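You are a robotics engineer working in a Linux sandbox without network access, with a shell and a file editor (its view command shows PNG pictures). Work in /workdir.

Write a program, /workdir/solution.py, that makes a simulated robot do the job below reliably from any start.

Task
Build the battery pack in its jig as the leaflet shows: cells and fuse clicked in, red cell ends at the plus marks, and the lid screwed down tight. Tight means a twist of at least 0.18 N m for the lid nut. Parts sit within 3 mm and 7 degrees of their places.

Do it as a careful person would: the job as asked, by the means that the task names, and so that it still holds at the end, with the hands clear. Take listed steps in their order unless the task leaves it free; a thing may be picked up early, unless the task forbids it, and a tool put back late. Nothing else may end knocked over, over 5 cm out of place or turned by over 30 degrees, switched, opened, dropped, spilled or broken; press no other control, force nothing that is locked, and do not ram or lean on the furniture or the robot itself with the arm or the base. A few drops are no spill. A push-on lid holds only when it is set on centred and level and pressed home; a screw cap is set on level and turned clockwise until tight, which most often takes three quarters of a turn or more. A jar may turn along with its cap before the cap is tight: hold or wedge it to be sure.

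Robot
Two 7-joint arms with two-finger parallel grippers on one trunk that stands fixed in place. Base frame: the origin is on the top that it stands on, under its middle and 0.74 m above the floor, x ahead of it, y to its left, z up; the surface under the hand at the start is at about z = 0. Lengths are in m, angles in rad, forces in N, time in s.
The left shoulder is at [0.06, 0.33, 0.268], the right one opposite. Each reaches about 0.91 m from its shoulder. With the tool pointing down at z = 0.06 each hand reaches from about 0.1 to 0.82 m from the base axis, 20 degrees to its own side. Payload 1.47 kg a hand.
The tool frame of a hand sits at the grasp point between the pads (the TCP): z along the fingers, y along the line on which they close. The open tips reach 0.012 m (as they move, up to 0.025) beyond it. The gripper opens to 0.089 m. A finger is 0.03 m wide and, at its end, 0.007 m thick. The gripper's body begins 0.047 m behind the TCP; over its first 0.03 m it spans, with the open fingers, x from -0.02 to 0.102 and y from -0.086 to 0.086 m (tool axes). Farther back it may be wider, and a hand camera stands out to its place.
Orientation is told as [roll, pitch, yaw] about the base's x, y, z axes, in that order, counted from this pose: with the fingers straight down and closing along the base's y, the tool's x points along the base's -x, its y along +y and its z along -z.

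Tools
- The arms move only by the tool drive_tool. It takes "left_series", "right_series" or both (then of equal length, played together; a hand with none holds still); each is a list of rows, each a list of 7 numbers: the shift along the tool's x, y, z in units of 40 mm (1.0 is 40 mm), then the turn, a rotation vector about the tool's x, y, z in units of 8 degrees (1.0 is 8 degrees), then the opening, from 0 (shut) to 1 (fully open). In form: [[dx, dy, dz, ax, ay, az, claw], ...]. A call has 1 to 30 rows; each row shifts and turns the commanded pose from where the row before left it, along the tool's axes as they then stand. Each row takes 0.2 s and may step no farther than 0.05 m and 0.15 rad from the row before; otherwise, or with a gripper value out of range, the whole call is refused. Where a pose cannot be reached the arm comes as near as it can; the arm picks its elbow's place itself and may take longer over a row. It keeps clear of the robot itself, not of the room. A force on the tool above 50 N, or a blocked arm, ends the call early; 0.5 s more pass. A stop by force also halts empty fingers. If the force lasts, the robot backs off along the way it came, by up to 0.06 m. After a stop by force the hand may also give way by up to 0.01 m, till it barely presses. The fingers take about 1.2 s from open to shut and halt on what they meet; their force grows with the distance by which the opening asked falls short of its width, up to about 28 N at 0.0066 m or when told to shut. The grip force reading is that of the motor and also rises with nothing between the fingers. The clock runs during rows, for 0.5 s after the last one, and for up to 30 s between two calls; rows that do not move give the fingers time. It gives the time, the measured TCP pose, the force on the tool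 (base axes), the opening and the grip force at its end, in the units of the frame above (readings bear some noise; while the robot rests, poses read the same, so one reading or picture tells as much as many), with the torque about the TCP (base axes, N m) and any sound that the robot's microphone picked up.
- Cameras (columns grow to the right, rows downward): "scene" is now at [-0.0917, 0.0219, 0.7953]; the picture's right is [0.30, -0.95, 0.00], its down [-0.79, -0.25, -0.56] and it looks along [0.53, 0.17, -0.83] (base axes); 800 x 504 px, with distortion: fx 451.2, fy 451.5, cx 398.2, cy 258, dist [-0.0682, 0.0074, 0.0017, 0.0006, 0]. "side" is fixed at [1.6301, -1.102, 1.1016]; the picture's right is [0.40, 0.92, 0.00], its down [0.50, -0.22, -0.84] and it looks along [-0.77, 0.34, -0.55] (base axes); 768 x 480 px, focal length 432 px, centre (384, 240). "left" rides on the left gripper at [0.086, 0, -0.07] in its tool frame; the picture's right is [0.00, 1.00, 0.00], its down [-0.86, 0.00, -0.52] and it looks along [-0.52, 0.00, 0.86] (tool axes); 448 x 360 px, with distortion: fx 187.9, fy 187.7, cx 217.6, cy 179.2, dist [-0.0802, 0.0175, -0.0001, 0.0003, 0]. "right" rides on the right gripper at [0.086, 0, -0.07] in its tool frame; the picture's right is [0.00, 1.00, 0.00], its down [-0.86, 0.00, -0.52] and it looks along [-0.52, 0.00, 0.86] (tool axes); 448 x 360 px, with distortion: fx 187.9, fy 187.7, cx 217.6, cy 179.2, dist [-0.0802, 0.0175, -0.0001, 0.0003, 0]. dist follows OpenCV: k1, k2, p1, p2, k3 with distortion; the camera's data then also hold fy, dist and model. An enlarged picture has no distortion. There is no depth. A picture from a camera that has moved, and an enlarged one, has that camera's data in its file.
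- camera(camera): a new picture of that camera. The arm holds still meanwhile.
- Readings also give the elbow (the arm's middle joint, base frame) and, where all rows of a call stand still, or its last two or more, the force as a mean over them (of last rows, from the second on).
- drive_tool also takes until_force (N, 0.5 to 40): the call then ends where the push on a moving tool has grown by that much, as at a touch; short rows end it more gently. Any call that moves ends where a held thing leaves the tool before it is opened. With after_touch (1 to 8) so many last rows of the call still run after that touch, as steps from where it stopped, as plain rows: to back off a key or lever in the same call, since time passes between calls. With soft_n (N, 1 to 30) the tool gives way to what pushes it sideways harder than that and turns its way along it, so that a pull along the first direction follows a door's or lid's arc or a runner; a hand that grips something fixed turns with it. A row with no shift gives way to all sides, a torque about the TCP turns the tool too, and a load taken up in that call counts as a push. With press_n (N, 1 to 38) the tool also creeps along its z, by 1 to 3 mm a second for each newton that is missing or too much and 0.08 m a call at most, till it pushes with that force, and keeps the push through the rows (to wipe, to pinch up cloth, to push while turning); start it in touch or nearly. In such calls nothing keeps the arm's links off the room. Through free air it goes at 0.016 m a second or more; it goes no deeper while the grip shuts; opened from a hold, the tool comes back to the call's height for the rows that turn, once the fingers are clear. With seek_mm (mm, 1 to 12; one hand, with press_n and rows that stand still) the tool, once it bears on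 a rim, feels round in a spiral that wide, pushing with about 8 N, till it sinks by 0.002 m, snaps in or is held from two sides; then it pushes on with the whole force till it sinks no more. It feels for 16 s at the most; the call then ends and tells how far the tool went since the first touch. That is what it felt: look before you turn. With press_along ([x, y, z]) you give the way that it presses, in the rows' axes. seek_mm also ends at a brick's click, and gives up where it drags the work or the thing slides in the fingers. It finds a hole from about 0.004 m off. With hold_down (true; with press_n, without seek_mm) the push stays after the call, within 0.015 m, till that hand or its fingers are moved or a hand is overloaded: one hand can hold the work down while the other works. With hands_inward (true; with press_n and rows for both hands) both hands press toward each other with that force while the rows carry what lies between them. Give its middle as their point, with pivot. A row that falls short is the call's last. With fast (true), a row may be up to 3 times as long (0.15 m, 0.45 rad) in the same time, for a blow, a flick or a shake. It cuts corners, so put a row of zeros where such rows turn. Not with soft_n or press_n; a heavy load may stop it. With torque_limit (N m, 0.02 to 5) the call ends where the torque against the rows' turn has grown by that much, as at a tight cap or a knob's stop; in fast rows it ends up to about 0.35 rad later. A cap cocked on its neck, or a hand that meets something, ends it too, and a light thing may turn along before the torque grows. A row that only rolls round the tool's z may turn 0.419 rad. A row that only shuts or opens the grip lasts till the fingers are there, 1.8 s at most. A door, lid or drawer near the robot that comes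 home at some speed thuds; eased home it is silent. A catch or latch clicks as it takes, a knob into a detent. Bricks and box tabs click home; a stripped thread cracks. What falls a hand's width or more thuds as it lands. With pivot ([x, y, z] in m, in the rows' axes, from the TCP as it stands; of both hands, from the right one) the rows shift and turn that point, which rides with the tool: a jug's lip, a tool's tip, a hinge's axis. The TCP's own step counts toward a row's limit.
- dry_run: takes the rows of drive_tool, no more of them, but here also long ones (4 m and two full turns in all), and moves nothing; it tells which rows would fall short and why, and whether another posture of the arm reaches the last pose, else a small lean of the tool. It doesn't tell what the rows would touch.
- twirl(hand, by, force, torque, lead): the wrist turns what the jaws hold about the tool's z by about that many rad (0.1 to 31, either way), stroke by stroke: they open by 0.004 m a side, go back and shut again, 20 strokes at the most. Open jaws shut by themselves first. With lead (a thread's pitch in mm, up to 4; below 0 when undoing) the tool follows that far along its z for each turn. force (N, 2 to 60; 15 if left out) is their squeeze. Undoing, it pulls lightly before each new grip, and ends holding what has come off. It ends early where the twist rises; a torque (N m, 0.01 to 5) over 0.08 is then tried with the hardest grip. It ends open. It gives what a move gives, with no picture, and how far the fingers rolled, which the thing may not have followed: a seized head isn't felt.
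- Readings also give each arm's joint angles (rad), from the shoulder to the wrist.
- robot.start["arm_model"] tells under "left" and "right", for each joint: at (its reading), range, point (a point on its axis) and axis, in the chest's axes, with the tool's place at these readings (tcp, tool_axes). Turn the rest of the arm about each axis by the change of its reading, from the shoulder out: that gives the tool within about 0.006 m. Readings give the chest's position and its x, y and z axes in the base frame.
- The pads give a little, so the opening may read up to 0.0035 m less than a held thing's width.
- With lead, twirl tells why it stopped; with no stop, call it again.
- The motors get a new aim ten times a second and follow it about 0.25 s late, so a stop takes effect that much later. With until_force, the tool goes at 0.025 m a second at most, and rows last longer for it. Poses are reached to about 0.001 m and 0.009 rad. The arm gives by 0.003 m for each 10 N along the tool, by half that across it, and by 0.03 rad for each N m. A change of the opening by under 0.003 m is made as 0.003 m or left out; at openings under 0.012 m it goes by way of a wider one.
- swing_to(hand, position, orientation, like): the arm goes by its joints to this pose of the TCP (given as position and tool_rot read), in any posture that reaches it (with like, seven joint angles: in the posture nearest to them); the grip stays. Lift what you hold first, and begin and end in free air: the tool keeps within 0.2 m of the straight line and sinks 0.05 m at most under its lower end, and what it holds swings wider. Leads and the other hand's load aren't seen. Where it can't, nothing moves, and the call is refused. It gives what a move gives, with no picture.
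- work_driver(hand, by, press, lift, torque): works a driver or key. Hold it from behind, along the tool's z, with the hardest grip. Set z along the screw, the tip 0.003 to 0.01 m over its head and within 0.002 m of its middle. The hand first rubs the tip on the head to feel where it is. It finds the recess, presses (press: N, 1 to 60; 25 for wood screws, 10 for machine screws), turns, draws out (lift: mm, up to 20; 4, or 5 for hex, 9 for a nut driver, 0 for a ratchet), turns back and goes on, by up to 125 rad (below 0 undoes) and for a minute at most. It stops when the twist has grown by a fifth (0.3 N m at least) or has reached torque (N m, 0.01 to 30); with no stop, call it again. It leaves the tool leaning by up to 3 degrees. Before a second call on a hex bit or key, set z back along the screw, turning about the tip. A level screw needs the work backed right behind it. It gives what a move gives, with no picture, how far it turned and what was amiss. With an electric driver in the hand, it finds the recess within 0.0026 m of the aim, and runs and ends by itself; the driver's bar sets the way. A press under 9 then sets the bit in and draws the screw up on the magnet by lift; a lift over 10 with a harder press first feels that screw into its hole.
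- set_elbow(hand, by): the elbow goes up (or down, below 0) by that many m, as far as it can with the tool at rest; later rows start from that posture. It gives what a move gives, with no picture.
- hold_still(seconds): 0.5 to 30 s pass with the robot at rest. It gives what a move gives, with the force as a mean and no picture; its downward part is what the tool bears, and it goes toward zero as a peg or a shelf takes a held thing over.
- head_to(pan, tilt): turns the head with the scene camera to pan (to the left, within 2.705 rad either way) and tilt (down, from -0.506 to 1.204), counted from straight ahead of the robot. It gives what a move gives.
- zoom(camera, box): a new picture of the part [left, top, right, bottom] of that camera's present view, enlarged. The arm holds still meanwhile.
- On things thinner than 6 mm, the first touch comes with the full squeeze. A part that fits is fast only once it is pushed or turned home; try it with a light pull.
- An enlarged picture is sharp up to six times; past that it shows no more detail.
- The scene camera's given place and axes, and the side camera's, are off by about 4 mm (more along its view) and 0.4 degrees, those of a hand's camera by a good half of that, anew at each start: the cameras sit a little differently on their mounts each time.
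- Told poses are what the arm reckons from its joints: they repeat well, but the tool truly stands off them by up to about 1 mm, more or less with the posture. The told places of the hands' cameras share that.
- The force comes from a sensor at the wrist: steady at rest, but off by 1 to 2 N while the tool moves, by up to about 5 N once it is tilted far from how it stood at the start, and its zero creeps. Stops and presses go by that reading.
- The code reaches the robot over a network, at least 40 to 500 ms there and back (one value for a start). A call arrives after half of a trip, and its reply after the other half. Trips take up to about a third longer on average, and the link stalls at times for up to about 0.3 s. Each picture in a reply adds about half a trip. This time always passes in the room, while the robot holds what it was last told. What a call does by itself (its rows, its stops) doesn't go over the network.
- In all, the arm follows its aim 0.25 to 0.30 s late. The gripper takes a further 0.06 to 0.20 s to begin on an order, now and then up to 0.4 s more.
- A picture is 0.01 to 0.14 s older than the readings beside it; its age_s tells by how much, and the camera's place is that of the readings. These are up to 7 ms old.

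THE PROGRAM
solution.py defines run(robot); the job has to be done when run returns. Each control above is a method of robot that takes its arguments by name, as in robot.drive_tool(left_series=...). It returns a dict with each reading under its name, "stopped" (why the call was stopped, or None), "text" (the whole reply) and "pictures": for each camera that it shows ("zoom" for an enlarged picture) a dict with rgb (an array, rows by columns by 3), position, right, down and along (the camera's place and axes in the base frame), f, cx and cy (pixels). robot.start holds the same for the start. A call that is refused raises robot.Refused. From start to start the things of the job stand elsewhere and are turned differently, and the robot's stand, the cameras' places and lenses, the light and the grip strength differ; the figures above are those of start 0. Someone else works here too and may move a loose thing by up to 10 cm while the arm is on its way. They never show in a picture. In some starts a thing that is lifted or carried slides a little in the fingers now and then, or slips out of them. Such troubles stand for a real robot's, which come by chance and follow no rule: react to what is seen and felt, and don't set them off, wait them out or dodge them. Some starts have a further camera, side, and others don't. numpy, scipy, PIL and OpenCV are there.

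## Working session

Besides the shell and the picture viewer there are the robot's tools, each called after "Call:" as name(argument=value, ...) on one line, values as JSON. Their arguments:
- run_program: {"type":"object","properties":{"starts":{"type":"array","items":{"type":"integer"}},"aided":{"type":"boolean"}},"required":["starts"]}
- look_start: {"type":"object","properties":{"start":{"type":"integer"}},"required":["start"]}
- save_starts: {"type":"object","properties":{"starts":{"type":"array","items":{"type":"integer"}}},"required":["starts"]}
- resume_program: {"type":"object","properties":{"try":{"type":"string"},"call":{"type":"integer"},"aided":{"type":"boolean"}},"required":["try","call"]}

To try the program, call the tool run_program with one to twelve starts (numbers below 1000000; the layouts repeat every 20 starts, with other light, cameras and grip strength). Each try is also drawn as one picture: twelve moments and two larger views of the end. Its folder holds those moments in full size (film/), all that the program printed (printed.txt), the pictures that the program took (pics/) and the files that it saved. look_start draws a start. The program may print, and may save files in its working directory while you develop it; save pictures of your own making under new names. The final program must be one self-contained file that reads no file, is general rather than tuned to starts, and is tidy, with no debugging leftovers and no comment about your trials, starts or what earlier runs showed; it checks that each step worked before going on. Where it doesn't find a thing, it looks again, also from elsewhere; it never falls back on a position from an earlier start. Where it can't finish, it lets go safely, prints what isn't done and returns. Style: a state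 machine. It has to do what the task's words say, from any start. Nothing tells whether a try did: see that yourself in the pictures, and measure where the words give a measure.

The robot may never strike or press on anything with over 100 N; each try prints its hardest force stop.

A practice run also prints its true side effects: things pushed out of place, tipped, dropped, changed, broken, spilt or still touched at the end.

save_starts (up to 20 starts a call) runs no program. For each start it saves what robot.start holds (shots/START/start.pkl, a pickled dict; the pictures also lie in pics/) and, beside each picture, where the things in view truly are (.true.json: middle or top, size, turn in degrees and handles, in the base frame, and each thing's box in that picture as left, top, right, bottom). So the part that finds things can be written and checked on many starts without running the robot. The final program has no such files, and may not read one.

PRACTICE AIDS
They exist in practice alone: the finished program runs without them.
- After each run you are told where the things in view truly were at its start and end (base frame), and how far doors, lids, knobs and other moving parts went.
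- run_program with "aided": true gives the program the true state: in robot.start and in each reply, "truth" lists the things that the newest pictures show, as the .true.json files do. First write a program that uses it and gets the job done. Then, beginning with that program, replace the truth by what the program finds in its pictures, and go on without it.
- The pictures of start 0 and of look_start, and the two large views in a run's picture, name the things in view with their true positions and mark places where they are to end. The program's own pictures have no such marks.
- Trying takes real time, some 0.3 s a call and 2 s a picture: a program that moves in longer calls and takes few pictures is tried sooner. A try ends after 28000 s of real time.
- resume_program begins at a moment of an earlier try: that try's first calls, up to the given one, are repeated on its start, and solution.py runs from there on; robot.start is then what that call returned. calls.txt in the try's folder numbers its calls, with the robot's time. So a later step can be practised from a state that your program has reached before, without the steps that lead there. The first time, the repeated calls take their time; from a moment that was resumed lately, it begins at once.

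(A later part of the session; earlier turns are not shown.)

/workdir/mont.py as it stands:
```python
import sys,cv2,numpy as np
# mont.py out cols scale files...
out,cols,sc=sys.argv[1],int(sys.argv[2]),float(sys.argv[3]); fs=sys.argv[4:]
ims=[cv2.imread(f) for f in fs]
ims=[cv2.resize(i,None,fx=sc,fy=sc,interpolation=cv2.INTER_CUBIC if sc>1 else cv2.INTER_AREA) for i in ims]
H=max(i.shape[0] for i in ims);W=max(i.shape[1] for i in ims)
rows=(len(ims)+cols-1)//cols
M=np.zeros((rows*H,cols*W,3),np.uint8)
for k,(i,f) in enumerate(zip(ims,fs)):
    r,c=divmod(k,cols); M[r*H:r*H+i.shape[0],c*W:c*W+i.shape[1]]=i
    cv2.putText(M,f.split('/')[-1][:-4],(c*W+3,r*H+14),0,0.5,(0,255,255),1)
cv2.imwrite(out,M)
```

```bash
cd /workdir; cat src/c_view.py
```

```text
# ------------------------------------------------------------------ seeing

TINT = np.array([(0.3, 0.3, 0.3), (0.71, 0.0, -0.71), (0.41, -0.82, 0.41)]).T
SHADES = [*enumerate(PAINT[:HAND]), (WOOD, (110, 80, 45)), (RED, (170, 80, 72)), (RED, (95, 28, 24)),
          (BLUE, (100, 140, 195)), (BLUE, (18, 42, 80)), (GREEN, (45, 80, 55)), (ORANGE, (130, 55, 22))]


def tint(rgb):
    """Colours as brightness and two hues, so that a shadow changes little but the first."""
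    return np.log(rgb + 8.0) @ TINT


def white_balance(rgb):
    """Gains that make the gripper's housing, at a picture's foot, grey and the rest middling bright."""
    housing = rgb[-20:, 60:-60].reshape(-1, 3)
    peaks = housing.max(1)
    white = np.median(housing[peaks <= max(249, np.percentile(peaks, 5))], axis=0)
    return white[1] / white * 150 / np.median(rgb[30:200, 100:-100, 1])


class View:
    """A hand camera's picture without distortion, and where it was taken."""

    def __init__(self, picture, tool, gap, mount, balance):
        self.rgb = (picture['rgb'] * balance).astype(np.float32)
        self.focal = picture['f']
        self.centre = np.array([picture['cx'], picture['cy']])
        self.size = np.array(self.rgb.shape[1::-1])
        self.tool, self.pose = tool, tool @ mount
        self.hand = [(hand_shape(gap), tool)]

    @cached_property
    def labels(self):
        """The nearest of the kit's colours, for each pixel."""
        colours, shades = map(np.array, zip(*SHADES))
        off = tint(cv2.GaussianBlur(self.rgb, (0, 0), 0.6))[:, :, None] - tint(shades)
        return colours[(np.square(off) @ (0.25, 1, 2)).argmin(2)]

    @property
    def eye(self):
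        return self.pose[:3, 3]

    def project(self, points):
        """Pixels and depths of points in the base frame."""
        seen = moved(inverse(self.pose), points)
        depth = np.maximum(seen[..., 2], 1.0)
        return self.centre + self.focal * seen[..., :2] / depth[..., None], depth

    def rays(self, pixels):
        return np.c_[(pixels - self.centre) / self.focal, np.ones(len(pixels))] @ self.pose[:3, :3].T

    def on_level(self, pixels, height):
        rays = self.rays(pixels)
        return self.eye + rays * ((height - self.eye[2]) / np.minimum(rays[:, 2:], -1e-3))

    def shows(self, pixels, margin=3):
        return ((pixels > margin) & (pixels < self.size - 1 - margin)).all(-1)

    def covered(self, scene, colour):
        """The pixels that a scene's solids of this colour account for."""
        mask = np.zeros(self.size[::-1], np.uint8)
        for shape, pose in scene:
            for solid in shape.solids:
                pixels, depth = self.project(moved(pose, solid.corners))
                if solid.colour == colour and depth.min() > 1:
                    cv2.fillConvexPoly(mask, cv2.convexHull(pixels.round().astype(np.int32)), 1)
        return cv2.dilate(mask, np.ones((5, 5), np.uint8)) > 0

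    def colours(self, pixels):
        x, y = pixels.astype(np.float32).transpose(2, 0, 1)
        return cv2.remap(self.rgb, x, y, cv2.INTER_LINEAR, borderMode=cv2.BORDER_REPLICATE)


class Outline:
    """The points on a shape's edges where a view should show one colour meeting another."""

    def __init__(self, shape, pose, view, scenery):
        self.view = view
        sight = moved(inverse(pose), view.eye) - shape.points
        one, other = dot(shape.one_face, sight) > 0, dot(shape.other_face, sight) > 0
        keep = np.where(shape.smooth, one ^ other, one | other)
        keep &= view.shows(view.project(moved(pose, shape.points))[0])
        self.points, self.tangents = shape.points[keep], shape.tangents[keep]
        pixels, depth, normals = self.drawn(pose)
        beside = 0.3 * view.focal / depth[:, None] * normals
        met, colours = cast([(shape, pose)] + view.hand + scenery, view.eye,
                            view.rays(np.r_[pixels, pixels + beside, pixels - beside]))
        _, ahead, behind = colours.reshape(3, -1)
        keep = (met[:len(depth)] > depth - 0.3) & (ahead != behind) & (ahead != HAND) & (behind != HAND)
        self.points, self.tangents = self.points[keep], self.tangents[keep]
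        self.contrast = unit(tint(PAINT[ahead[keep]]) - tint(PAINT[behind[keep]]))

    def drawn(self, pose):
        pixels, depth = self.view.project(moved(pose, self.points))
        along = unit(self.view.project(moved(pose, self.points + 0.1 * self.tangents))[0] - pixels)
        return pixels, depth, np.c_[-along[:, 1], along[:, 0]]

    def search(self, pose, reach):
        """Look across each edge, up to reach mm, for the expected change of colour."""
        pixels, depth, self.normals = self.drawn(pose)
        scale = self.view.focal / depth
        spacing = 0.5
        half = int((reach * np.median(scale) + 4) / spacing)
        steps = np.arange(-half, half + 1) * spacing
        lines = pixels[:, None] + steps[:, None] * self.normals[:, None]
        along = self.normals[:, None, ::-1] * (1.5, -1.5)
        rgb = sum(self.view.colours(lines + k * along) for k in (-1, 0, 1)) / 3
        slope = np.linalg.norm(gaussian_filter1d(rgb, 2, axis=1, order=1), axis=2) / spacing
        change = gaussian_filter1d(tint(rgb), 3, axis=1, order=1)
        strength = slope * np.maximum(dot(unit(change), self.contrast[:, None]), 0) ** 2
        nearness = 1 / (1 + (steps / (reach * scale[:, None] + 1)) ** 2)
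        peak = (slope >= np.roll(slope, 1, 1)) & (slope > np.roll(slope, -1, 1)) & (abs(steps) < steps[-4])
        best = np.clip((peak * strength * nearness).argmax(1), 1, len(steps) - 2)
        rows = np.arange(len(best))
        before, top, after = (slope[rows, best + k] for k in (-1, 0, 1))
        fine = np.clip(0.5 * (before - after) / (before - 2 * top + after - 1e-6), -1, 1)
        self.found = pixels + (steps[best] + fine * spacing)[:, None] * self.normals
        self.trust = np.clip((strength[rows, best] - 2) / 6, 0, 1) * peak[rows, best]

    def misses(self, pose):
        """How many mm the edges lie off the found ones, and how a twist of the pose changes that."""
        points = moved(pose, self.points)
        pixels, depth = self.view.project(points)
        slant = dot(self.normals, pixels - self.view.centre) / self.view.focal
        push = np.c_[self.normals, -slant] @ self.view.pose[:3, :3].T @ pose[:3, :3]
        miss = dot(self.normals, pixels - self.found) * depth / self.view.focal
        return miss, np.c_[push, np.cross(self.points, push)]


def fit(shape, pose, views, scenery, doubt, reaches=(3, 1.5, 0.7, 0.4)):
    """Bring a shape's edges onto those in the views.

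    doubt holds how far the given pose may be off, along and about its own axes.
    Returns the pose and the share of the edges that were found where they belong.
    """
    start, hold = pose, np.diag(1 / np.square(doubt))
    for reach in reaches:
        outlines = [Outline(shape, pose, view, scenery) for view in views]
        outlines = [outline for outline in outlines if len(outline.points) > 5]
        if not outlines:
            return pose, 0.0
        for outline in outlines:
            outline.search(pose, reach)
        trust = np.concatenate([outline.trust for outline in outlines])
        for width in reach * np.array([0.8, 0.5, 0.35, 0.3]):
            miss, slopes = map(np.concatenate, zip(*(outline.misses(pose) for outline in outlines)))
            weight = trust / (1 + (miss / width) ** 2) ** 2 * min(1, 40 / len(miss)) / (0.2 * reach) ** 2
            pose = nudged(pose, -np.linalg.solve(
                slopes.T @ (weight[:, None] * slopes) + hold,
                slopes.T @ (weight * miss) + hold @ twist_of(inverse(start) @ pose)))
    return pose, np.mean((abs(miss) < max(0.35, reaches[-1] / 2)) & (trust > 0.1))


def top_view(shape, rest, colour):
    """Points on a resting shape as seen from above, with their colours and weights.

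    Points of no colour (-1) lie round it; the shape's own colour should not show there.
    """
    corners = moved(rest, shape.corners)
    low, high = corners.min(0), corners.max(0)
    spacing = np.sqrt(np.prod((high - low)[:2] + 10) / 4000)
    x, y = np.meshgrid(*(np.arange(low[k] - 5, high[k] + 5, spacing) for k in (0, 1)))
    eye = (low + high) / 2 + 5000 * UP
    rays = np.c_[x.ravel(), y.ravel(), np.full(x.size, (low[2] + high[2]) / 2)] - eye
    depth, colours = cast([(shape, rest)], eye, rays)
    missed = np.isinf(depth)
    points = eye + rays * np.where(missed, 1, depth)[:, None]
    apart = cv2.distanceTransform(missed.reshape(x.shape).astype(np.uint8), cv2.DIST_L2, 3).ravel()
    colours[missed & (apart * spacing > 3) & (apart * spacing < 6)] = -1
    chosen, weights = [], []
    for shown in set(colours) - {WOOD}:
        members = np.random.default_rng(0).permutation(np.flatnonzero(colours == shown))
        count = min(len(members), 40 if shown in (colour, -1) else 15)
        chosen += list(members[:count])
        weight = min({colour: 1, -1: 0.5, GREY: 0.2}.get(shown, 0.4), 2 * len(members) / (colours == colour).sum())
        weights += [weight / count] * count
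    return points[chosen], colours[chosen], np.array(weights)


class Guesses:
    """The poses at which a resting shape would explain the colours in some views."""

    def __init__(self, shape, colour, rest, views, scenery, levels):
        self.views, self.colour = views, colour
        self.points, self.colours, self.weights = top_view(shape, rest, colour)
        self.explain(scenery)
        own = self.points[self.colours == colour]
        anchor = own[np.linalg.norm(own - own.mean(0), axis=1).argmin()]
        self.points = self.points - anchor
        self.rest = shifted(rest, -anchor)
        places = self.seeds(levels + anchor[2] - moved(rest, shape.corners)[:, 2].min())
        count = max(24, int(np.linalg.norm(self.points, axis=1).max()))
        self.places = np.repeat(places, count, axis=0)
        self.yaws = np.tile(np.arange(count) * 2 * PI / count, len(places))
        self.rank()

    def explain(self, scenery):
        """Rate each pixel for each colour: 1 if it has it, -1 if not, 0 if that tells nothing."""
        self.evidence = []
        for view in self.views:
            maps = np.zeros((HAND + 1, *view.labels.shape), np.int8)
            for colour in set(self.colours) - {-1}:
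                maps[colour] = np.where(view.labels == colour, ~view.covered(scenery, colour), -1)
            maps[-1] = -np.maximum(maps[self.colour], 0)
            self.evidence.append((maps, ~view.covered(view.hand, HAND)))

    def votes(self, points, colours):
        """The summed evidence for points of these colours, and how many views show each."""
        total = shown = 0
        for view, (maps, free) in zip(self.views, self.evidence):
            pixels = view.project(points)[0]
            x, y = np.moveaxis(np.clip(pixels.round(), 0, view.size - 1).astype(int), -1, 0)
            seen = view.shows(pixels, 0) & free[y, x]
            total, shown = total + maps[colours, y, x] * seen, shown + seen
        return total, shown

    def seeds(self, heights):
        """Places at these heights that have the shape's colour in two views or more."""
        places = []
        for view, (maps, free) in zip(self.views, self.evidence):
            pixels = np.argwhere((maps[self.colour] > 0) & free)[:, ::-1]
            pixels = pixels[::max(1, len(pixels) // 4000)]
            places += [view.on_level(pixels, height) for height in heights]
        places = np.concatenate(places)
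        places = places[np.unique((places / 3).round(), axis=0, return_index=True)[1]]
        total, shown = self.votes(places, self.colour)
        places = places[(total >= 2) & (total >= shown - 1)]
        return places[::len(places) // 3000 + 1]

    def rank(self):
        """Score the guesses, best first, and forget the poor ones."""
        self.scores = np.zeros(len(self.yaws))
        for yaw in np.unique(self.yaws):
            some = self.yaws == yaw
            total, shown = self.votes(self.places[some, None] + moved(spun(yaw), self.points), self.colours)
            weights = self.weights * (self.colours >= 0)
            self.scores[some] = total @ self.weights / np.maximum(shown @ weights, 1.5 * weights.sum())
        self.keep(np.argsort(-self.scores)[:(self.scores > 0.15).sum()])

    def keep(self, some):
        self.places, self.yaws, self.scores = self.places[some], self.yaws[some], self.scores[some]

    def take(self):
        """The best guess left; those much like it are dropped."""
        pose = frame(self.places[0], self.yaws[0] * UP) @ self.rest
        self.keep((np.linalg.norm(self.places - self.places[0], axis=1) > 8)
                  | (abs(wrapped(self.yaws - self.yaws[0])) > 0.6))
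        return pose


def spot(shape, colour, views, scenery, levels, count=1, rests=(np.eye(4),)):
    """Find up to count things of a shape that the scenery does not account for."""
    guesses = [Guesses(shape, colour, rest, views, scenery, levels) for rest in rests]
    grain = np.mean([(view.eye[2] - levels[0]) / view.focal for view in views])
    reaches = (5, 3, 1.5, max(0.5, grain))
    found = []
    for _ in range(count + 6):
        best = max(guesses, key=lambda some: some.scores[:1].sum())
        if len(found) == count or not len(best.scores):
            break
        score = best.scores[0]
        guess = best.take()
        others = scenery + [(shape, pose) for pose in found]
        turns = abs(guess[2, :3]) * 0.2 + 0.001
        pose, share = fit(shape, guess, views, others, np.r_[5, 5, 5, turns], reaches)
        if share < 0.65:
            leaning, more = fit(shape, guess, views, others, (5, 5, 5, 0.2, 0.2, 0.2), (8, 5) + reaches)
            if more > share + 0.12:
                pose, share = leaning, more
        note(f'  spot {colour} score {score:.2f} share {share:.2f} at {pose[:3, 3].round(1)} {np.degrees(turn_of(pose)).round(0)}')
        if share > 0.3 and score + share > 0.75:
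            found.append(pose)
            for some in guesses:
                some.explain(others + [(shape, pose)])
                some.rank()
    return found
```

```bash
cd /workdir; cat src/d_arm.py src/e_job.py
```

```text
# ------------------------------------------------------------------ the arm

SHOULDER = np.array([60.0, 330.0])
FINGERS_DOWN = np.diag([-1.0, 1.0, -1.0])


class Setback(Exception):
    """Something did not go as planned; the robot has to take a fresh look."""


def bearing(tool):
    x, y = tool[:2, 3] - SHOULDER
    return np.arctan2(y, x)


def wrist_roll(tool):
    """About what the last joint reads at a pose; 0 is the middle of its range."""
    return wrapped(np.arctan2(tool[1, 1], tool[0, 1]) + PI / 2 - bearing(tool))


def path_between(start, goal, step):
    """Poses on the straight way to a goal, turning the way that the wrist can."""
    yaw = wrist_roll(goal) - wrist_roll(start) + bearing(goal) - bearing(start)
    lean = turn_of(inverse(spun(yaw) @ start) @ goal)
    count = int(np.ceil(max(distance(start, goal) / step, (abs(yaw) + np.linalg.norm(lean)) / 0.12, 0.5)))
    return [frame(start[:3, 3] + (goal - start)[:3, 3] * share,
                  (spun(yaw * share) @ start @ frame(turn=lean * share))[:3, :3])
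            for share in np.arange(1, count + 1) / count]


class Arm:
    """The left arm with its gripper and camera."""

    def __init__(self, robot):
        self.robot = robot
        self.read(robot.start)
        self.opening = FULL_GAP
        self.held = None
        self.mount = self.balance = None

    def read(self, reply):
        turn = Rotation.from_euler('xyz', reply['left_tool_rot']).as_matrix() @ FINGERS_DOWN
        self.pose = frame(1000 * np.array(reply['left_position']), turn)
        self.gap = 1000 * reply['left_width']
        self.push = reply['left_force'][2]
        self.joints = reply['left_joint angles']
        self.stopped = reply['stopped'] or ''
        self.snapped = 'snap' in reply['text']

    def rows(self, poses):
        steps = (twist_of(inverse(a) @ b) for a, b in zip([self.pose] + poses, poses))
        return [[*map(float, step / np.repeat((40, np.radians(8)), 3)), float(self.opening / FULL_GAP)]
                for step in steps]

    def drive(self, rows, **options):
        for first in range(0, len(rows), 30):
            self.read(self.robot.drive_tool(left_series=rows[first:first + 30], **options))
            if self.held and (self.gap < self.held.width - 3 or 'left the tool' in self.stopped):
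                name, self.held = self.held.name, None
                raise Setback(f'the {name} slipped out of the fingers')
            if self.stopped:
                return

    def go(self, goal, step=35):
        """Move through free air and come to rest."""
        path = path_between(self.pose, goal, step)
        self.drive(self.rows(path + path[-1:] * (len(path) > 2)))
        if self.stopped or distance(self.pose, goal) > 15:
            raise Setback(f'the hand did not get where it should: {self.stopped}')

    def feel(self, goal, step, force):
        """Move until the hand gets there or meets something."""
        self.drive(self.rows(path_between(self.pose, goal, step)), until_force=force)

    def settle(self, goal, lever):
        """Work off the servos' errors, for points up to lever mm from the fingers."""
        for _ in range(8):
            error = twist_of(inverse(self.pose @ TIPS) @ goal @ TIPS)
            across = np.linalg.norm((goal @ TIPS - self.pose @ TIPS)[:2, 3])
            if across < 0.25 and abs(goal[2, 3] - self.pose[2, 3]) < 1 and abs(error[5]) * lever < 0.3:
                return
            self.go(nudged(self.pose @ TIPS, 0.65 * error) @ inverse(TIPS))

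    def grip(self, opening):
        self.opening = min(opening, FULL_GAP)
        self.drive(self.rows([self.pose]))

    def let_go(self):
        """Ease the push and open the fingers just enough."""
        self.held = None
        self.grip(self.gap + 3.5)

    def reaches(self, *poses):
        reply = self.robot.dry_run(left_series=self.rows(list(poses)))
        note('  dry', reply.get('left hand would fall short'))
        return not any('fall short' in key and 'no' not in str(value)[:4] for key, value in reply.items())

    def swing(self, goal, hand='left'):
        """Go to a pose high over the table, with the elbow up and the wrist unwound."""
        side = 1 if hand == 'left' else -1
        like = [-bearing(goal) if side > 0 else 0, 0.2, 0, 1.2, 0, 1.0, side * wrist_roll(goal)]
        rot = Rotation.from_matrix(goal[:3, :3] @ FINGERS_DOWN).as_euler('xyz')
        self.read(self.robot.swing_to(hand=hand, position=(goal[:3, 3] / 1000).tolist(),
                                      orientation=rot.tolist(), like=[float(q) for q in like]))

    def meet_camera(self):
        """Learn where the camera is said to sit, what it sees and how it shows colours."""
        self.lens = self.robot.camera(camera='left')['pictures']['left']
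        axes = np.array([self.lens[axis] for axis in ('right', 'down', 'along')]).T
        told = frame(1000 * np.array(self.lens['position']), Rotation.from_matrix(axes).as_matrix())
        self.mount = inverse(self.pose) @ told
        self.balance = white_balance(self.lens['rgb'])

    def look(self, points):
        """An enlarged view that takes in these points, as far as the camera does."""
        seen = moved(inverse(self.pose @ self.mount), points)
        pixels = (self.lens['cx'], self.lens['cy']) + self.lens['f'] * seen[:, :2] / np.maximum(seen[:, 2:], 1)
        whole = np.array(self.lens['rgb'].shape[1::-1])
        low, high = np.clip((pixels.min(0), pixels.max(0)), 0, whole)
        half = whole / 2 * max(((high - low) / whole).max(), 0.2)
        middle = np.clip((low + high) / 2, half, whole - half)
        reply = self.robot.zoom(camera='left', box=np.r_[middle - half, middle + half].round().astype(int).tolist())
        return View(reply['pictures']['zoom'], self.pose, self.gap, self.mount, self.balance)

    def calibrate(self, views):
        """Find where the camera truly sits from how the wide open fingers show in these views."""
        from_tool = [copy.copy(view) for view in views]
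        for view in from_tool:
            view.pose, view.hand = self.mount, []
        fingers, share = fit(OPEN_FINGERS, np.eye(4), from_tool, [], (4, 4, 4, 1e-4, 1e-4, 1e-4),
                             (6, 4, 2, 1, 0.5))
        note('  fingers', fingers[:3, 3].round(2), round(share, 2))
        if share < 0.4:
            raise Setback('the fingers were not clear to see')
        self.mount = inverse(fingers) @ self.mount
        for view in views:
            view.pose = view.tool @ self.mount


# ------------------------------------------------------------------ the job

PATIENCE = 7             # setbacks that one step may meet
NUT_TORQUE = 0.3         # N m
# Rows of places to look from: the fingertips' y and z, and the hand's yaw and tilt.
LOOKOUTS = [(155, 210, -PI / 2, -0.3), (190, 170, -PI / 2, -0.2), (110, 310, -PI / 2, -0.4),
            (130, 330, -PI / 2, 0.1)]
# Where to try when a part meets a rim, along its own x and y.
FEELERS = {CELL: [(0, 0), (0, 0), (1, 0), (-1, 0), (2, 0), (-2, 0)]}
ROUND_FEELERS = [(0, 0), (0, 0), (0.8, 0), (-0.8, 0), (0, 0.7), (0, -0.7), (1.6, 0), (-1.6, 0)]


def around(pose, radius):
    return pose[:3, 3] + radius * np.r_[np.eye(3), -np.eye(3)]


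class Job:
    """A state machine: each state is a method that acts, checks and returns the next state."""

    def __init__(self, robot):
        self.robot, self.arm = robot, Arm(robot)
        self.done = 0            # how many of the steps are done
        self.setbacks = 0        # how many the present step has met
        self.case = None         # the case's pose
        self.loose = []          # (part, pose) of those that lie about
        self.source = None       # where the present part lies or lay
        self.hold = None         # its pose in the tool's frame
        self.home = None         # the tool's pose when that part is in its seat
        self.tries = 0           # how often it has met a rim since it was picked up

    def run(self):
        state = self.prepare
        while state:
            try:
                state = state()
            except (Setback, self.robot.Refused) as setback:
                print(f'step {self.done + 1}: {setback}')
                self.setbacks += 1
                state = self.recover if self.setbacks <= PATIENCE else self.give_up

    # What is known.

    @property
    def part(self):
        return STEPS[self.done][0]

    @property
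    def seat(self):
        return self.case @ STEPS[self.done][1]

    def pack(self):
        return [(part.shape, self.case @ seat) for part, seat in STEPS[:self.done]]

    def scenery(self):
        return [(CASE, self.case)] + self.pack() + [(part.shape, pose) for part, pose in self.loose]

    def over(self, tool):
        """The pose over this one at which the hand and its load clear everything."""
        top = max(moved(pose, shape.corners)[:, 2].max() for shape, pose in self.scenery())
        points = hand_points(self.arm.opening)
        if self.arm.held:
            points = np.r_[points, moved(self.hold, self.arm.held.underside)]
        return raised(tool, top + 9 - moved(tool, points)[:, 2].min())

    def rise(self):
        clear = self.over(self.arm.pose)
        if clear[2, 3] > self.arm.pose[2, 3] + 3:
            self.arm.go(clear, 12)

    def check_case(self, view, others):
        """Measure the case afresh: the jig is loose, and the arm errs differently in each place."""
        case, share = fit(CASE, self.case, [view], self.pack() + others, (2, 2, 2, 1e-4, 1e-4, 0.004), (4, 2, 1, 0.5))
        note(f'  case {(twist_of(inverse(self.case) @ case) * (1, 1, 1, 1e3, 1e3, 1e3)).round(1)[[0, 1, 2, 5]]} share {share:.2f}')
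        if share < 0.25:
            raise Setback('the case is not where it was')
        self.case = case

    def plan_grip(self):
        """The best tool pose for taking the part that also suits its seat."""
        part, options = self.part, []
        for twin, yaw, tilt, rank in itertools.product(
                range(part.twins), (PI, 0), (0, 0.17, -0.17, -0.33, -0.5, -0.65), range(len(part.offsets))):
            grip = hand_at((part.offsets[rank], 0, part.grip + 13 * abs(np.sin(tilt))), yaw, tilt)
            source = self.source @ spun(2 * PI * twin / part.twins)
            take, put = source @ grip, self.seat @ grip
            radius = np.linalg.norm(source[:2, 3] - SHOULDER)
            lean = take[:2, 2] @ (np.cos(bearing(take)), np.sin(bearing(take)))
            wanted = np.interp(radius, (130, 180, 640, 735, 850), (-0.2, 0, 0, 0.22, 0.65))
            cost = (wrist_roll(take) ** 2 + wrist_roll(put) ** 2) / 8 + 8 * abs(lean - wanted) + abs(tilt) + rank
            options.append((cost, len(options), source, grip))
        scenery = self.scenery()
        floor = min(self.case[2, 3], moved(self.source, part.underside)[:, 2].min())
        for _, _, source, grip in sorted(options)[:60]:
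            take, put = source @ grip, self.seat @ grip
            if intrusion(scenery, moved(put, hand_points(part.width + 2))) > 0.5:
                continue
            for opening in (part.opening, part.width + 3.5):
                points = moved(take, hand_points(opening))
                if points[:, 2].min() > floor - 0.5 and intrusion(scenery, points) < 0:
                    if self.arm.reaches(self.over(take), take, self.over(put), put):
                        self.source, self.arm.opening = source, opening
                        return grip
                    break
        raise Setback(f'there is no room to take the {part.name}')

    # The states.

    def prepare(self):
        self.arm.swing(hand_at((400, -300, 395), PI), 'right')
        return self.survey

    def survey(self):
        """Find the case and every part that is still to go in."""
        arm, views = self.arm, []
        y, z, yaw, tilt = LOOKOUTS[max(0, self.setbacks - 1) % len(LOOKOUTS)]
        arm.opening = FULL_GAP
        for x in (700, 590, 480, 370, 260, 170):
            lookout = hand_at((x, y, z), yaw, tilt)
            if not views:
                arm.swing(lookout)
                arm.grip(FULL_GAP)
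                if arm.mount is None:
                    arm.meet_camera()
            else:
                arm.go(lookout)
            views.append(arm.look(moved(arm.pose, [(0, 75, 0), (0, -75, 0), (100, 0, 15), (-25, 0, 5)])))
        if self.case is None:
            arm.calibrate(views)
        pack = Shape(CASE.solids + [solid.placed(seat) for part, seat in STEPS[:self.done]
                                    for solid in part.shape.solids], 3)
        cases = spot(pack, RED, views, [], np.arange(-4, 20, 4))
        if not cases:
            raise Setback('the case is not in sight')
        self.case, self.loose = frame(cases[0][:3, 3], heading(cases[0]) * UP), []
        wanted = [part for part, _ in STEPS[self.done:]]
        for part in (CELL, BOARD, NUT, LID, MODULE, FUSE):
            if part in wanted:
                self.loose += [(part, pose) for pose in self.search(part, views, wanted.count(part))]
        return self.approach

    def search(self, part, views, count):
        poses = spot(part.shape, part.colour, views, self.scenery(), self.case[2, 3] + np.arange(-8, 33, 4), count)
        if part is CELL:
            poses = [frame(pose[:3, 3], heading(pose) * UP) @ frame(turn=(0, -np.arcsin(pose[2, 0]), 0))
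                     for pose in poses]
        return poses

    def approach(self):
        """Go to the part that lies nearest to the next seat and look at it from two sides."""
        arm, part = self.arm, self.part
        known = [k for k, (kind, _) in enumerate(self.loose) if kind is part]
        if not known:
            raise Setback(f'no {part.name} is in sight')
        expected = self.source = self.loose.pop(min(known, key=lambda k: distance(self.loose[k][1], self.seat)))[1]
        hover = self.over(self.source @ self.plan_grip())
        toward = np.sign(hover[:3, 1] @ (self.case[:3, 3] + (0, 80, 0) - hover[:3, 3]))
        views = []
        for station in (hover @ frame((0, 55 * toward, 0)), hover):
            arm.go(self.over(station))
            views.append(arm.look(around(expected, part.size + 25)))
        found = self.search(part, views, 1)
        if not found:
            raise Setback(f'the {part.name} is not where it was')
        self.source = found[0]
        if distance(self.source, expected) > 12:
            self.loose.append((part, self.source))
            return self.approach
        return self.pick

    def pick(self):
        arm, part = self.arm, self.part
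        grip = self.plan_grip()
        take = self.source @ grip
        arm.go(self.over(take))
        arm.feel(raised(take, 18), 5, 6)
        if not arm.stopped:
            arm.settle(raised(take, 18), 10)
            arm.feel(take, 3, 5)
        if arm.pose[2, 3] > take[2, 3] + 3.5:
            raise Setback(f'the fingers met something over the {part.name}')
        arm.grip(0)
        if abs(arm.gap - part.width) > 2.5:
            raise Setback(f'the fingers did not close on the {part.name}')
        x, _, z = (inverse(arm.pose) @ self.source)[:3, 3]
        self.hold = frame((x, 0, z), inverse(grip)[:3, :3])
        note(f'  picked {(inverse(take) @ arm.pose)[:3, 3].round(1)} gap {arm.gap:.1f} q {np.round(arm.joints, 1)}')
        arm.held, self.tries = part, 0
        arm.go(raised(arm.pose, 14), 4)
        self.rise()
        return self.carry

    def carry(self):
        home = self.seat @ inverse(self.hold)
        self.arm.go(self.over(home), 28)
        self.arm.feel(raised(home, self.part.lead_in + 5), 5, 7)
        return self.align

    def align(self):
        """Measure the held part and the case in one picture, and bring the part over its seat."""
        arm, part = self.arm, self.part
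        held = arm.pose @ self.hold
        view = arm.look(np.r_[around(self.seat, 60), moved(held, part.shape.corners)])
        pose, share = fit(part.shape, held, [view], self.scenery(), (1.5, 0.2, 0.5, 0.003, 0.008, 0.003), (3, 1.5, 0.7, 0.5))
        note(f'  held {(twist_of(inverse(held) @ pose) * (1, 1, 1, 1e3, 1e3, 1e3)).round(1)[[0, 1, 2, 4, 5]]} share {share:.2f}')
        if share < 0.4:
            pose, share = fit(part.shape, held, [view], self.scenery(), (6, 0.3, 4, 0.003, 0.15, 0.003), (8, 5, 3, 1.5, 0.7, 0.5))
            note(f'  slid {(twist_of(inverse(held) @ pose) * (1, 1, 1, 1e3, 1e3, 1e3)).round(1)[[0, 1, 2, 4, 5]]} share {share:.2f}')
        if part is not FUSE:
            if share < 0.4:
                raise Setback(f'the {part.name} sits badly in the fingers')
            self.hold = inverse(arm.pose) @ pose
        self.check_case(view, [(part.shape, arm.pose @ self.hold)])
        x, y = FEELERS.get(part, ROUND_FEELERS)[self.tries]
        self.home = self.seat @ frame((x, y, 0)) @ inverse(self.hold)
        arm.settle(raised(self.home, part.lead_in + 2.5), part.size if part is not LID else 180)
        return self.insert

    def insert(self):
        """Lower the part into its seat and press it home."""
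        arm, part = self.arm, self.part
        idle, log = arm.push, []
        aim = (self.home @ TIPS)[:3, 3]
        arm.feel(frame(arm.pose[:3, 3] - (arm.pose[2, 3] - self.home[2, 3] - max(part.passed, 9 * part.clicks)) * UP,
                       arm.pose[:3, :3]), 1.2, 4.5)
        for _ in range(30):
            off, push = (arm.pose @ TIPS)[:3, 3] - aim, arm.push - idle
            log.append(f'{off[2]:.1f}:{push:.0f}')
            if off[2] > part.passed and push > part.drag:
                break
            if arm.snapped or (push > 3 and not part.clicks and off[2] <= part.passed):
                note('  in', ' '.join(log), off[:2].round(1), arm.snapped)
                arm.go(raised(arm.pose, 0.3 * max(0, push - 2)))
                return self.release
            if push > 42 or off[2] < -4:
                break
            arm.go(shifted(arm.pose, -1.8 * UP - 0.4 * off * (1, 1, 0) * (push < 2)), 1)
        note('  blocked', ' '.join(log), off[:2].round(1))
        arm.go(raised(arm.pose, 0.3 * max(0, push) + part.lead_in + 4 - off[2]), 2.5)
        self.tries += 1
        if self.tries == len(FEELERS.get(part, ROUND_FEELERS)):
            raise Setback(f'the {part.name} does not go in')
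        return self.align

    def release(self):
        arm = self.arm
        arm.let_go()
        arm.go(raised(arm.pose, 28), 5)
        return self.tighten if self.part is NUT else self.verify

    def standing(self, height):
        """How far over its seat the part stands, if it shows at about that height."""
        part, seat = self.part, self.seat
        view = self.arm.look(around(seat, 60))
        self.check_case(view, [(part.shape, raised(seat, height))])
        pose, share = fit(part.shape, raised(self.seat, height), [view], self.scenery(),
                          (1, 1, 2, 0.01, 0.01, 0.02), (3, 1.5, 0.7, 0.5))
        off = (inverse(self.seat) @ pose)[:3, 3]
        note(f'  stands {off.round(1)} share {share:.2f}')
        if share < 0.3 or np.linalg.norm(off[:2]) > 2.5:
            raise Setback(f'the {part.name} is not in its seat')
        return off[2]

    def tighten(self):
        """Turn the nut down with the hand upright over it."""
        arm = self.arm
        self.standing(4)
        grip = self.seat @ hand_at((0, 0, NUT.grip + 4), PI)
        arm.opening = NUT.opening
        arm.go(raised(grip, 26))
        arm.settle(raised(grip, 14), 0)
        arm.feel(grip, 3, 5)
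        for _ in range(4):
            reply = self.robot.twirl(hand='left', by=31.0, force=20, torque=NUT_TORQUE, lead=1.0)
            arm.read(reply)
            note('  twirl', reply['text'].split('rolled')[-1].replace('\n', ' ')[:90], (arm.pose - grip)[:3, 3].round(1))
            if arm.stopped:
                break
        tight = 'torque asked' in arm.stopped
        arm.go(raised(arm.pose, 25), 6)
        arm.go(raised(arm.pose, 75))
        arm.swing(raised(grip, 100))
        arm.go(raised(grip, 26))
        if not tight:
            raise Setback('the nut did not get tight')
        return self.verify

    def verify(self):
        if abs(self.standing(0)) > 2.5:
            raise Setback(f'the {self.part.name} is not down in its seat')
        note(f'step {self.done + 1} {self.part.name} done')
        self.done, self.setbacks = self.done + 1, 0
        self.rise()
        return self.approach if self.done < len(STEPS) else self.finish

    def withdraw(self):
        """Put down what the hand holds where it was taken, and lift the hand clear."""
        arm = self.arm
        if arm.held:
            self.rise()
            back = self.source @ inverse(self.hold)
            arm.go(self.over(back), 28)
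            arm.feel(raised(back, 12), 5, 5)
            if not arm.stopped:
                arm.settle(raised(back, 12), 10)
                arm.feel(raised(back, -1), 1.5, 4)
        if arm.gap < 35:
            arm.let_go()
        if arm.pose[2, 3] < 140:
            arm.go(raised(arm.pose, 25), 6)
            arm.go(raised(arm.pose, 165 - arm.pose[2, 3]))

    def recover(self):
        self.withdraw()
        return self.survey

    def finish(self):
        self.withdraw()
        print('The pack is built.')

    def give_up(self):
        try:
            self.withdraw()
        except (Setback, self.robot.Refused) as setback:
            print(setback)
        print('Not done:', ', '.join(part.name for part, _ in STEPS[self.done:]))


def run(robot):
    Job(robot).run()
```

```bash
cd /workdir; cat lab.py t13.py
```

```text
import glob,pickle,os,sys,time
from scipy.optimize import least_squares
for f in sorted(glob.glob('/workdir/src/[a-c]*.py')): exec(compile(open(f).read(),f,'exec'))
note=print
np.set_printoptions(precision=2,suppress=True,linewidth=200)
def tool_of(st):
    return frame(1000*np.array(st['left_position']),Rotation.from_euler('xyz',st['left_tool_rot']).as_matrix()@np.diag([-1.,1,-1]))
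NOM=frame((86,0,-70),(-.4262,-.4262,1.5288))
def lv(f,mount=np.eye(4),balance=None):
    if balance is None: balance=bal(os.path.dirname(f))
    p=pickle.load(open(f,'rb')); st=p['state'] if 'left_position' in p['state'] else p['before']
    if p.get('dist') is not None:
        K=np.array([[p['f'],0,p['cx']],[0,p['fy'],p['cy']],[0,0,1]]); K2=K.copy(); K2[1,1]=p['f']
        p['rgb']=cv2.undistort(p['rgb'],K,p['dist'],None,K2)
    v=View(p,tool_of(st),st['left_width']*1000,NOM@mount,balance); v.told=v.tool@NOM; v.name=f; v.gap=st['left_width']*1000; return v
def bal(d):
    if not os.path.exists(d+'/s1_f.pkl'): return 1.0
    return white_balance(pickle.load(open(d+'/s1_f.pkl','rb'))['rgb'])
def overlay(v,items,scenery=[],sc=2,reach=0.5):
    im=cv2.resize(np.clip(v.rgb,0,255).astype(np.uint8),None,fx=sc,fy=sc,interpolation=cv2.INTER_CUBIC)
    for shape,pose in items:
        o=Outline(shape,pose,v,scenery)
        if len(o.points)<2: continue
        o.search(pose,reach); m,_=o.misses(pose); px=o.drawn(pose)[0]
        for u,mm,t in zip((px+0.5)*sc-0.5,m,o.trust):
            cv2.circle(im,(int(round(u[0]*4)),int(round(u[1]*4))),5,(0,255,0) if abs(mm)<0.2 and t>0.1 else (255,255,0) if abs(mm)<0.35 and t>0.1 else (255,0,255),-1,cv2.LINE_AA,2)
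    cv2.putText(im,v.name[-32:].replace('/out',''),(3,14),0,0.5,(255,255,0),1)
    return im
def sheet(ims,cols,f='/workdir/tmp/m.png'):
    H=max(i.shape[0] for i in ims);W=max(i.shape[1] for i in ims); M=np.zeros((-(-len(ims)//cols)*H,cols*W,3),np.uint8)
    for k,i in enumerate(ims): M[k//cols*H:k//cols*H+i.shape[0],k%cols*W:k%cols*W+i.shape[1]]=i
    cv2.imwrite(f,M[:,:,::-1])
C0=frame((477.3,150.3,8.3))
from scipy.spatial import cKDTree
def handeye(views,poses,case):
    probes=[]
    for v,p in zip(views,poses):
        mid=moved(inverse(p),v.on_level(v.size[None]/2,case[2,3]+15))[0]
        pts=np.array([mid[0],0,15])+np.array([(x,y,0) for x in(-25,25) for y in(-25,25)])
        probes.append((v.told,pts,moved(inverse(v.pose)@p,pts)))
    def res(x):
        m=frame(x[:3],x[3:6]); c=nudged(case,x[6:])
        return np.r_[np.concatenate([(moved(t@m,s)-moved(c,p)).ravel() for t,p,s in probes])/0.6,x[:6]/([2.5]*3+[0.004]*3),x[9:11]/0.001]
    r=least_squares(res,np.zeros(12),x_scale=([1]*3+[.01]*3)*2)
    return frame(r.x[:3],r.x[3:6]),nudged(case,r.x[6:]),np.sqrt(np.mean(r.fun[:-8]**2))*0.6
def points_for(solids,base_solids,spacing):
    rows=[]
    for s,b in zip(solids,base_solids):
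        for e,eb in zip(s.edges,b.edges):
            n=int(np.ceil(np.linalg.norm(eb[1]-eb[0])/spacing))
            rows.append(e[0]+(e[1]-e[0])*((np.arange(n)+.5)/n)[:,None])
    return np.concatenate(rows)
def tune(make,d,free,items,spacing,reaches=(1,0.7,0.5,0.4),prior=1.0):
    """items: list of [views,pose,scenery,doubt]; returns dims"""
    d=dict(d); d0=np.array([d[k] for k in free]); starts=[it[1] for it in items]
    for reach in reaches:
        base=make(d); shape=Shape(base,spacing); tree=cKDTree(shape.points)
        D=np.stack([(points_for(make({**d,k:d[k]+0.01}),base,spacing)-shape.points)/0.01 for k in free],-1)
        blocks=[]
        for it in items:
            os_=[o for o in (Outline(shape,it[1],v,it[2]) for v in it[0]) if len(o.points)>5]
            if not os_: blocks.append((np.zeros(1),np.zeros((1,6)),np.zeros((1,len(free))),np.zeros(1))); continue
            for o in os_: o.search(it[1],reach)
            m,J=map(np.concatenate,zip(*(o.misses(it[1]) for o in os_))); idx=tree.query(np.concatenate([o.points for o in os_]))[1]
            blocks.append((m,J,np.einsum('ni,nik->nk',J[:,:3],D[idx]),np.concatenate([o.trust for o in os_])))
        dx=np.zeros(len(free)); dp=[np.zeros(6) for _ in items]
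        for width in reach*np.array([.8,.5,.35,.3,.3]):
            H=np.eye(len(free))/prior**2; g=H@(np.array([d[k] for k in free])-d0); keep=[]
            for (m,J,K,t),it,s0,q in zip(blocks,items,starts,dp):
                w=t/(1+((m+J@q+K@dx)/width)**2)**2*min(1,200/len(m))/0.1**2; hold=np.diag(1/np.square(it[3]))
                A=np.linalg.inv(J.T@(w[:,None]*J)+hold); B=J.T@(w[:,None]*K); b=J.T@(w*m)+hold@twist_of(inverse(s0)@it[1])
                H+=K.T@(w[:,None]*K)-B.T@A@B; g+=K.T@(w*m)-B.T@A@b; keep.append((A,B,b))
            dx=-np.linalg.solve(H,g); dp=[-A@(b+B@dx) for A,B,b in keep]
        for k,x in zip(free,dx): d[k]+=x
        for it,q in zip(items,dp): it[1]=nudged(it[1],q)
    sd=np.sqrt(np.diag(np.linalg.inv(H)))
    print(' '.join(f'{k}={d[k]:.2f}'+('?' if s>0.15 else '') for k,s in zip(free,sd)),'| med',np.median(np.concatenate([abs(b[0]) for b in blocks])).round(3))
    return d
def calib(run,shape=None):
    shape=shape or CASE
    vs=[lv(f) for f in sorted(glob.glob(run+'/out/k?.pkl'))]
    ps=[fit(shape,C0,[v],[],(5,5,5,.02,.02,.02),(4,3,1.5,.7,.4)) for v in vs]
    m,c,e=handeye(vs,[p for p,s in ps],C0)
    return m,c,e,[round(float(s),2) for p,s in ps]
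K3=np.array([1,1,1,1e3,1e3,1e3])
PARTS={p.name:p for p in (CELL,BOARD,FUSE,MODULE,LID,NUT)}
def lw(f,mount=None):
    p=pickle.load(open(f,'rb')); v=View(p,p['tool'],p['gap'],p['mount'] if mount is None else mount,p['balance']); v.name=f; v.gap=p['gap']; v.p=p; return v
def survey_views(run,first=0):
    vs=[lw(f) for f in sorted(glob.glob(run+'/out/*survey.pkl'))[first:first+6]]
    if first==0:
        ft=[copy.copy(v) for v in vs]
        for v in ft: v.pose,v.hand=v.p['mount'],[]
        f,sh=fit(OPEN_FINGERS,np.eye(4),ft,[],(4,4,4,1e-4,1e-4,1e-4),(6,4,2,1,.5))
        for v in vs: v.pose=v.tool@inverse(f)@v.p['mount']
    return vs
from lab import *
ims=[]
for r in ('018_start7','019_start2','019_start5','019_start17','019_start19'):
    v=survey_views('runs/'+r)[4]
    for im in (np.clip(v.rgb,0,255).astype(np.uint8),PAINT[v.labels].astype(np.uint8)): ims.append(cv2.resize(im[90:300,110:300],None,fx=2,fy=2,interpolation=cv2.INTER_NEAREST))
sheet(ims[::2]+ims[1::2],5)
```

View /workdir/tmp/m.png

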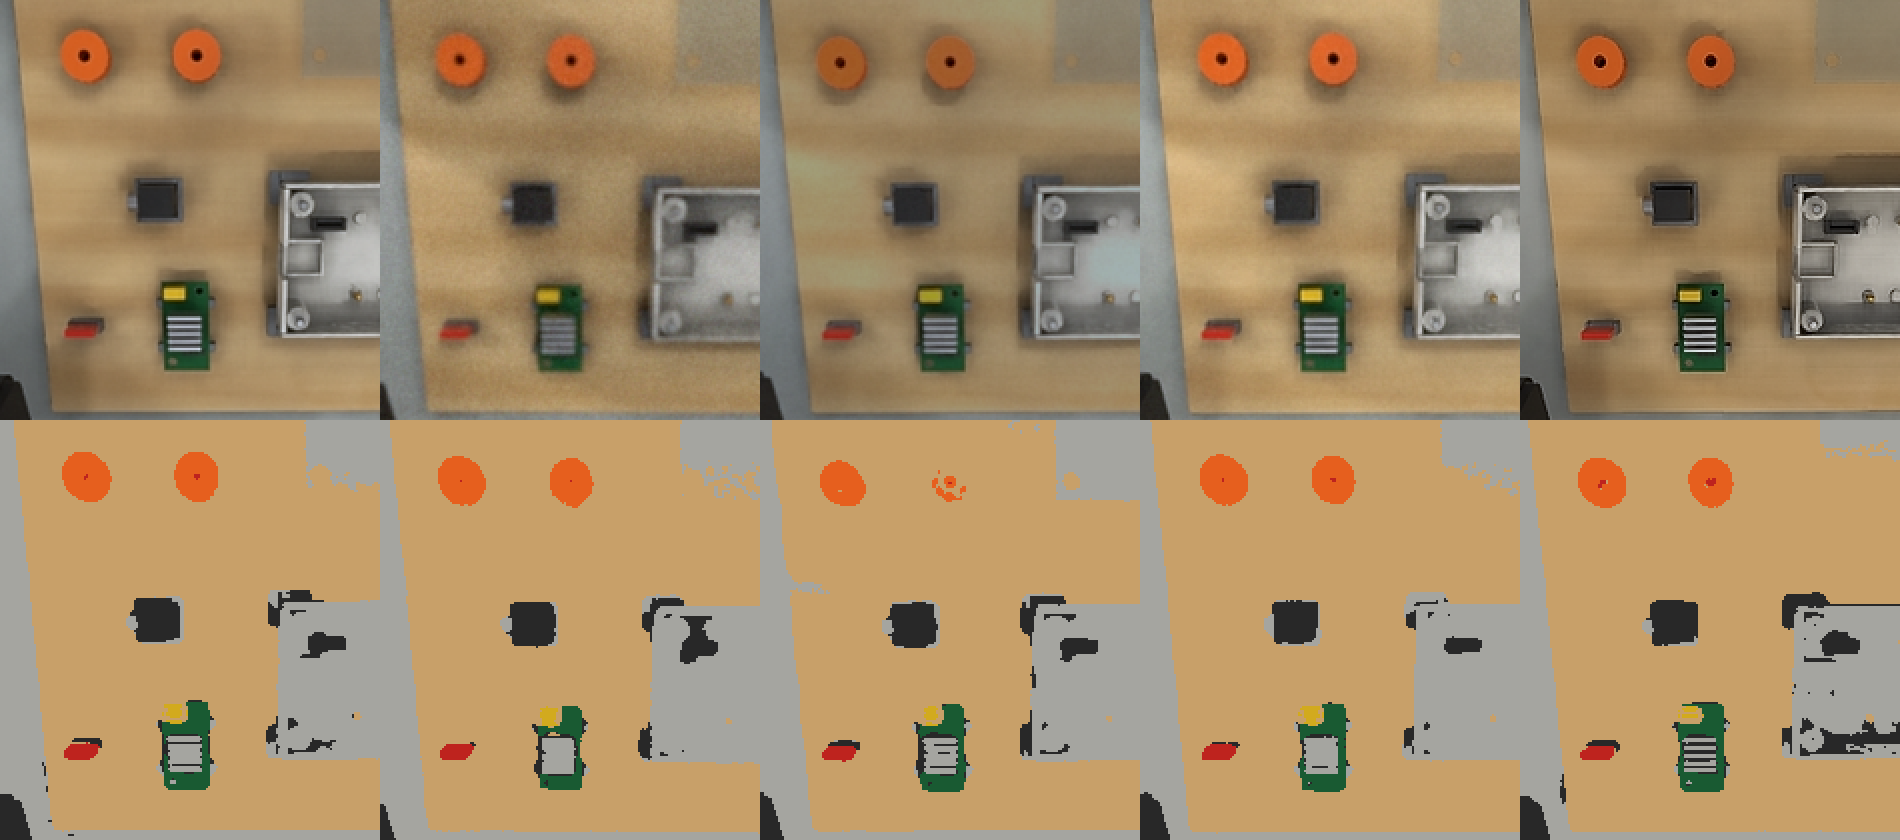

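```bash
cd /workdir; cat runs/019_start2/log.txt; cat runs/018_start7/log.txt; python3 mont.py tmp/m2.png 3 1.2 runs/018_start7/out/00[0-5]*.jpg
```

```text
[survey step 1 t=3 call 1]
  fingers [ 0.71 -3.79 -0.15] 0.85
  spot 4 score 0.77 share 0.48 at [477.5 151.    8.9] [ 0. -0. -0.]
  spot 3 score 0.89 share 0.47 at [747.3 149.5  16.8] [-0. -0.  0.]
  spot 3 score 0.81 share 0.54 at [746.8 112.4  17.1] [ 0. -0.  0.]
  spot 3 score 0.80 share 0.54 at [748.  186.7  16.4] [  -0.    0. -179.]
  spot 3 score 0.78 share 0.58 at [747.1  75.3  16.7] [ -0.  -0. 180.]
  spot 3 score 0.77 share 0.56 at [747.6 297.5  19.3] [  -0.   -0. -179.]
  spot 3 score 0.75 share 0.62 at [747.6 334.5  19.2] [-0. -0.  0.]
  spot 3 score 0.75 share 0.58 at [747.  224.   18.3] [-0. -0. -0.]
  spot 3 score 0.69 share 0.56 at [747.9 261.4  17.7] [  -0.    0. -179.]
  spot 7 score 0.66 share 0.60 at [180.4 266.8   7.2] [   0.    0. -172.]
  spot 7 score 0.36 share 0.54 at [242.5 267.    7. ] [ -0.   0. -70.]
  spot 7 score 0.21 share 0.48 at [180.8 331.6   7.7] [ 0. -0. 71.]
  spot 7 score 0.16 share 0.48 at [180.8 331.6   7.8] [ 0.  0. 11.]
  spot 2 score 0.59 share 0.63 at [488.4 301.5  13.1] [  -0.    0. -180.]
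  spot 2 score 0.77 share 0.52 at [219.7 190.1  10.5] [13. -8.  1.]
  spot 4 score 0.92 share 0.50 at [167.3 104.3   7.3] [   3.   -8. -176.]
[approach step 1 t=16 call 15]
[survey step 1 t=3 call 1]
  fingers [ 2.75  1.45 -1.56] 0.97
  spot 4 score 0.81 share 0.61 at [477.  150.4   7.9] [-0.  0.  0.]
  spot 3 score 0.92 share 0.72 at [747.4 149.7  13.9] [-0. -0.  0.]
  spot 3 score 0.90 share 0.68 at [747.5 224.3  14. ] [ 0. -0.  0.]
  spot 3 score 0.89 share 0.68 at [747.2 112.6  14.3] [0. 0. 0.]
  spot 3 score 0.83 share 0.67 at [747.4  75.9  15.1] [  -0.   -0. -180.]
  spot 3 score 0.82 share 0.68 at [747.5 298.6  14.9] [ -0.   0. 180.]
  spot 3 score 0.79 share 0.68 at [747.6 261.5  14.6] [   0.    0. -180.]
  spot 3 score 0.74 share 0.72 at [747.6 186.9  14.5] [  -0.    0. -180.]
  spot 3 score 0.73 share 0.69 at [747.2 335.9  14.8] [ 0. -0.  0.]
  spot 5 score 0.17 share 0.58 at [232.2 105.5  14.3] [ -0.  -0. 180.]
  spot 7 score 0.73 share 0.65 at [180.  265.4   7.6] [ 0. -0. 89.]
  spot 7 score 0.71 share 0.67 at [179.9 330.4   7.6] [  0.  -0. -12.]
  spot 7 score 0.70 share 0.64 at [242.  265.5   7.6] [   0.    0. -125.]
  spot 7 score 0.35 share 0.64 at [241.9 330.5   7.7] [  0.  -0. -71.]
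  spot 2 score 0.79 share 0.67 at [486.8 300.4  14. ] [ 0. -0. -0.]
  spot 2 score 0.89 share 0.49 at [588.3 -35.6  26.1] [  4. -12.  76.]
  spot 4 score 0.93 share 0.65 at [169.8 104.2   8.9] [  15.   -7. -176.]
[approach step 1 t=20 call 15]
  dry None
  spot 3 score 0.91 share 0.74 at [746.8 149.1  16.2] [ 0. -0.  0.]
  dry None
  picked [-0.2 -0.5 -0. ] gap 18.4 q [ 0.3  0.9 -0.1  1.3  0.   0.8  0.3]
  held [-0.3  0.1 -0.2 -0.3  2.6] share 0.85
  case [-0.8 -0.4 -0.5  1.1] share 0.65
  in 9.3:0 7.9:0 6.8:4 6.5:5 6.1:6 5.1:8 1.4:5 [ 0.6 -0.5] True
  case [ 0.2 -0.2 -0.3 -0.5] share 0.64
  stands [-0.2  0.2  0.1] share 0.71
step 1 cell done
[approach step 2 t=93 call 50]
```

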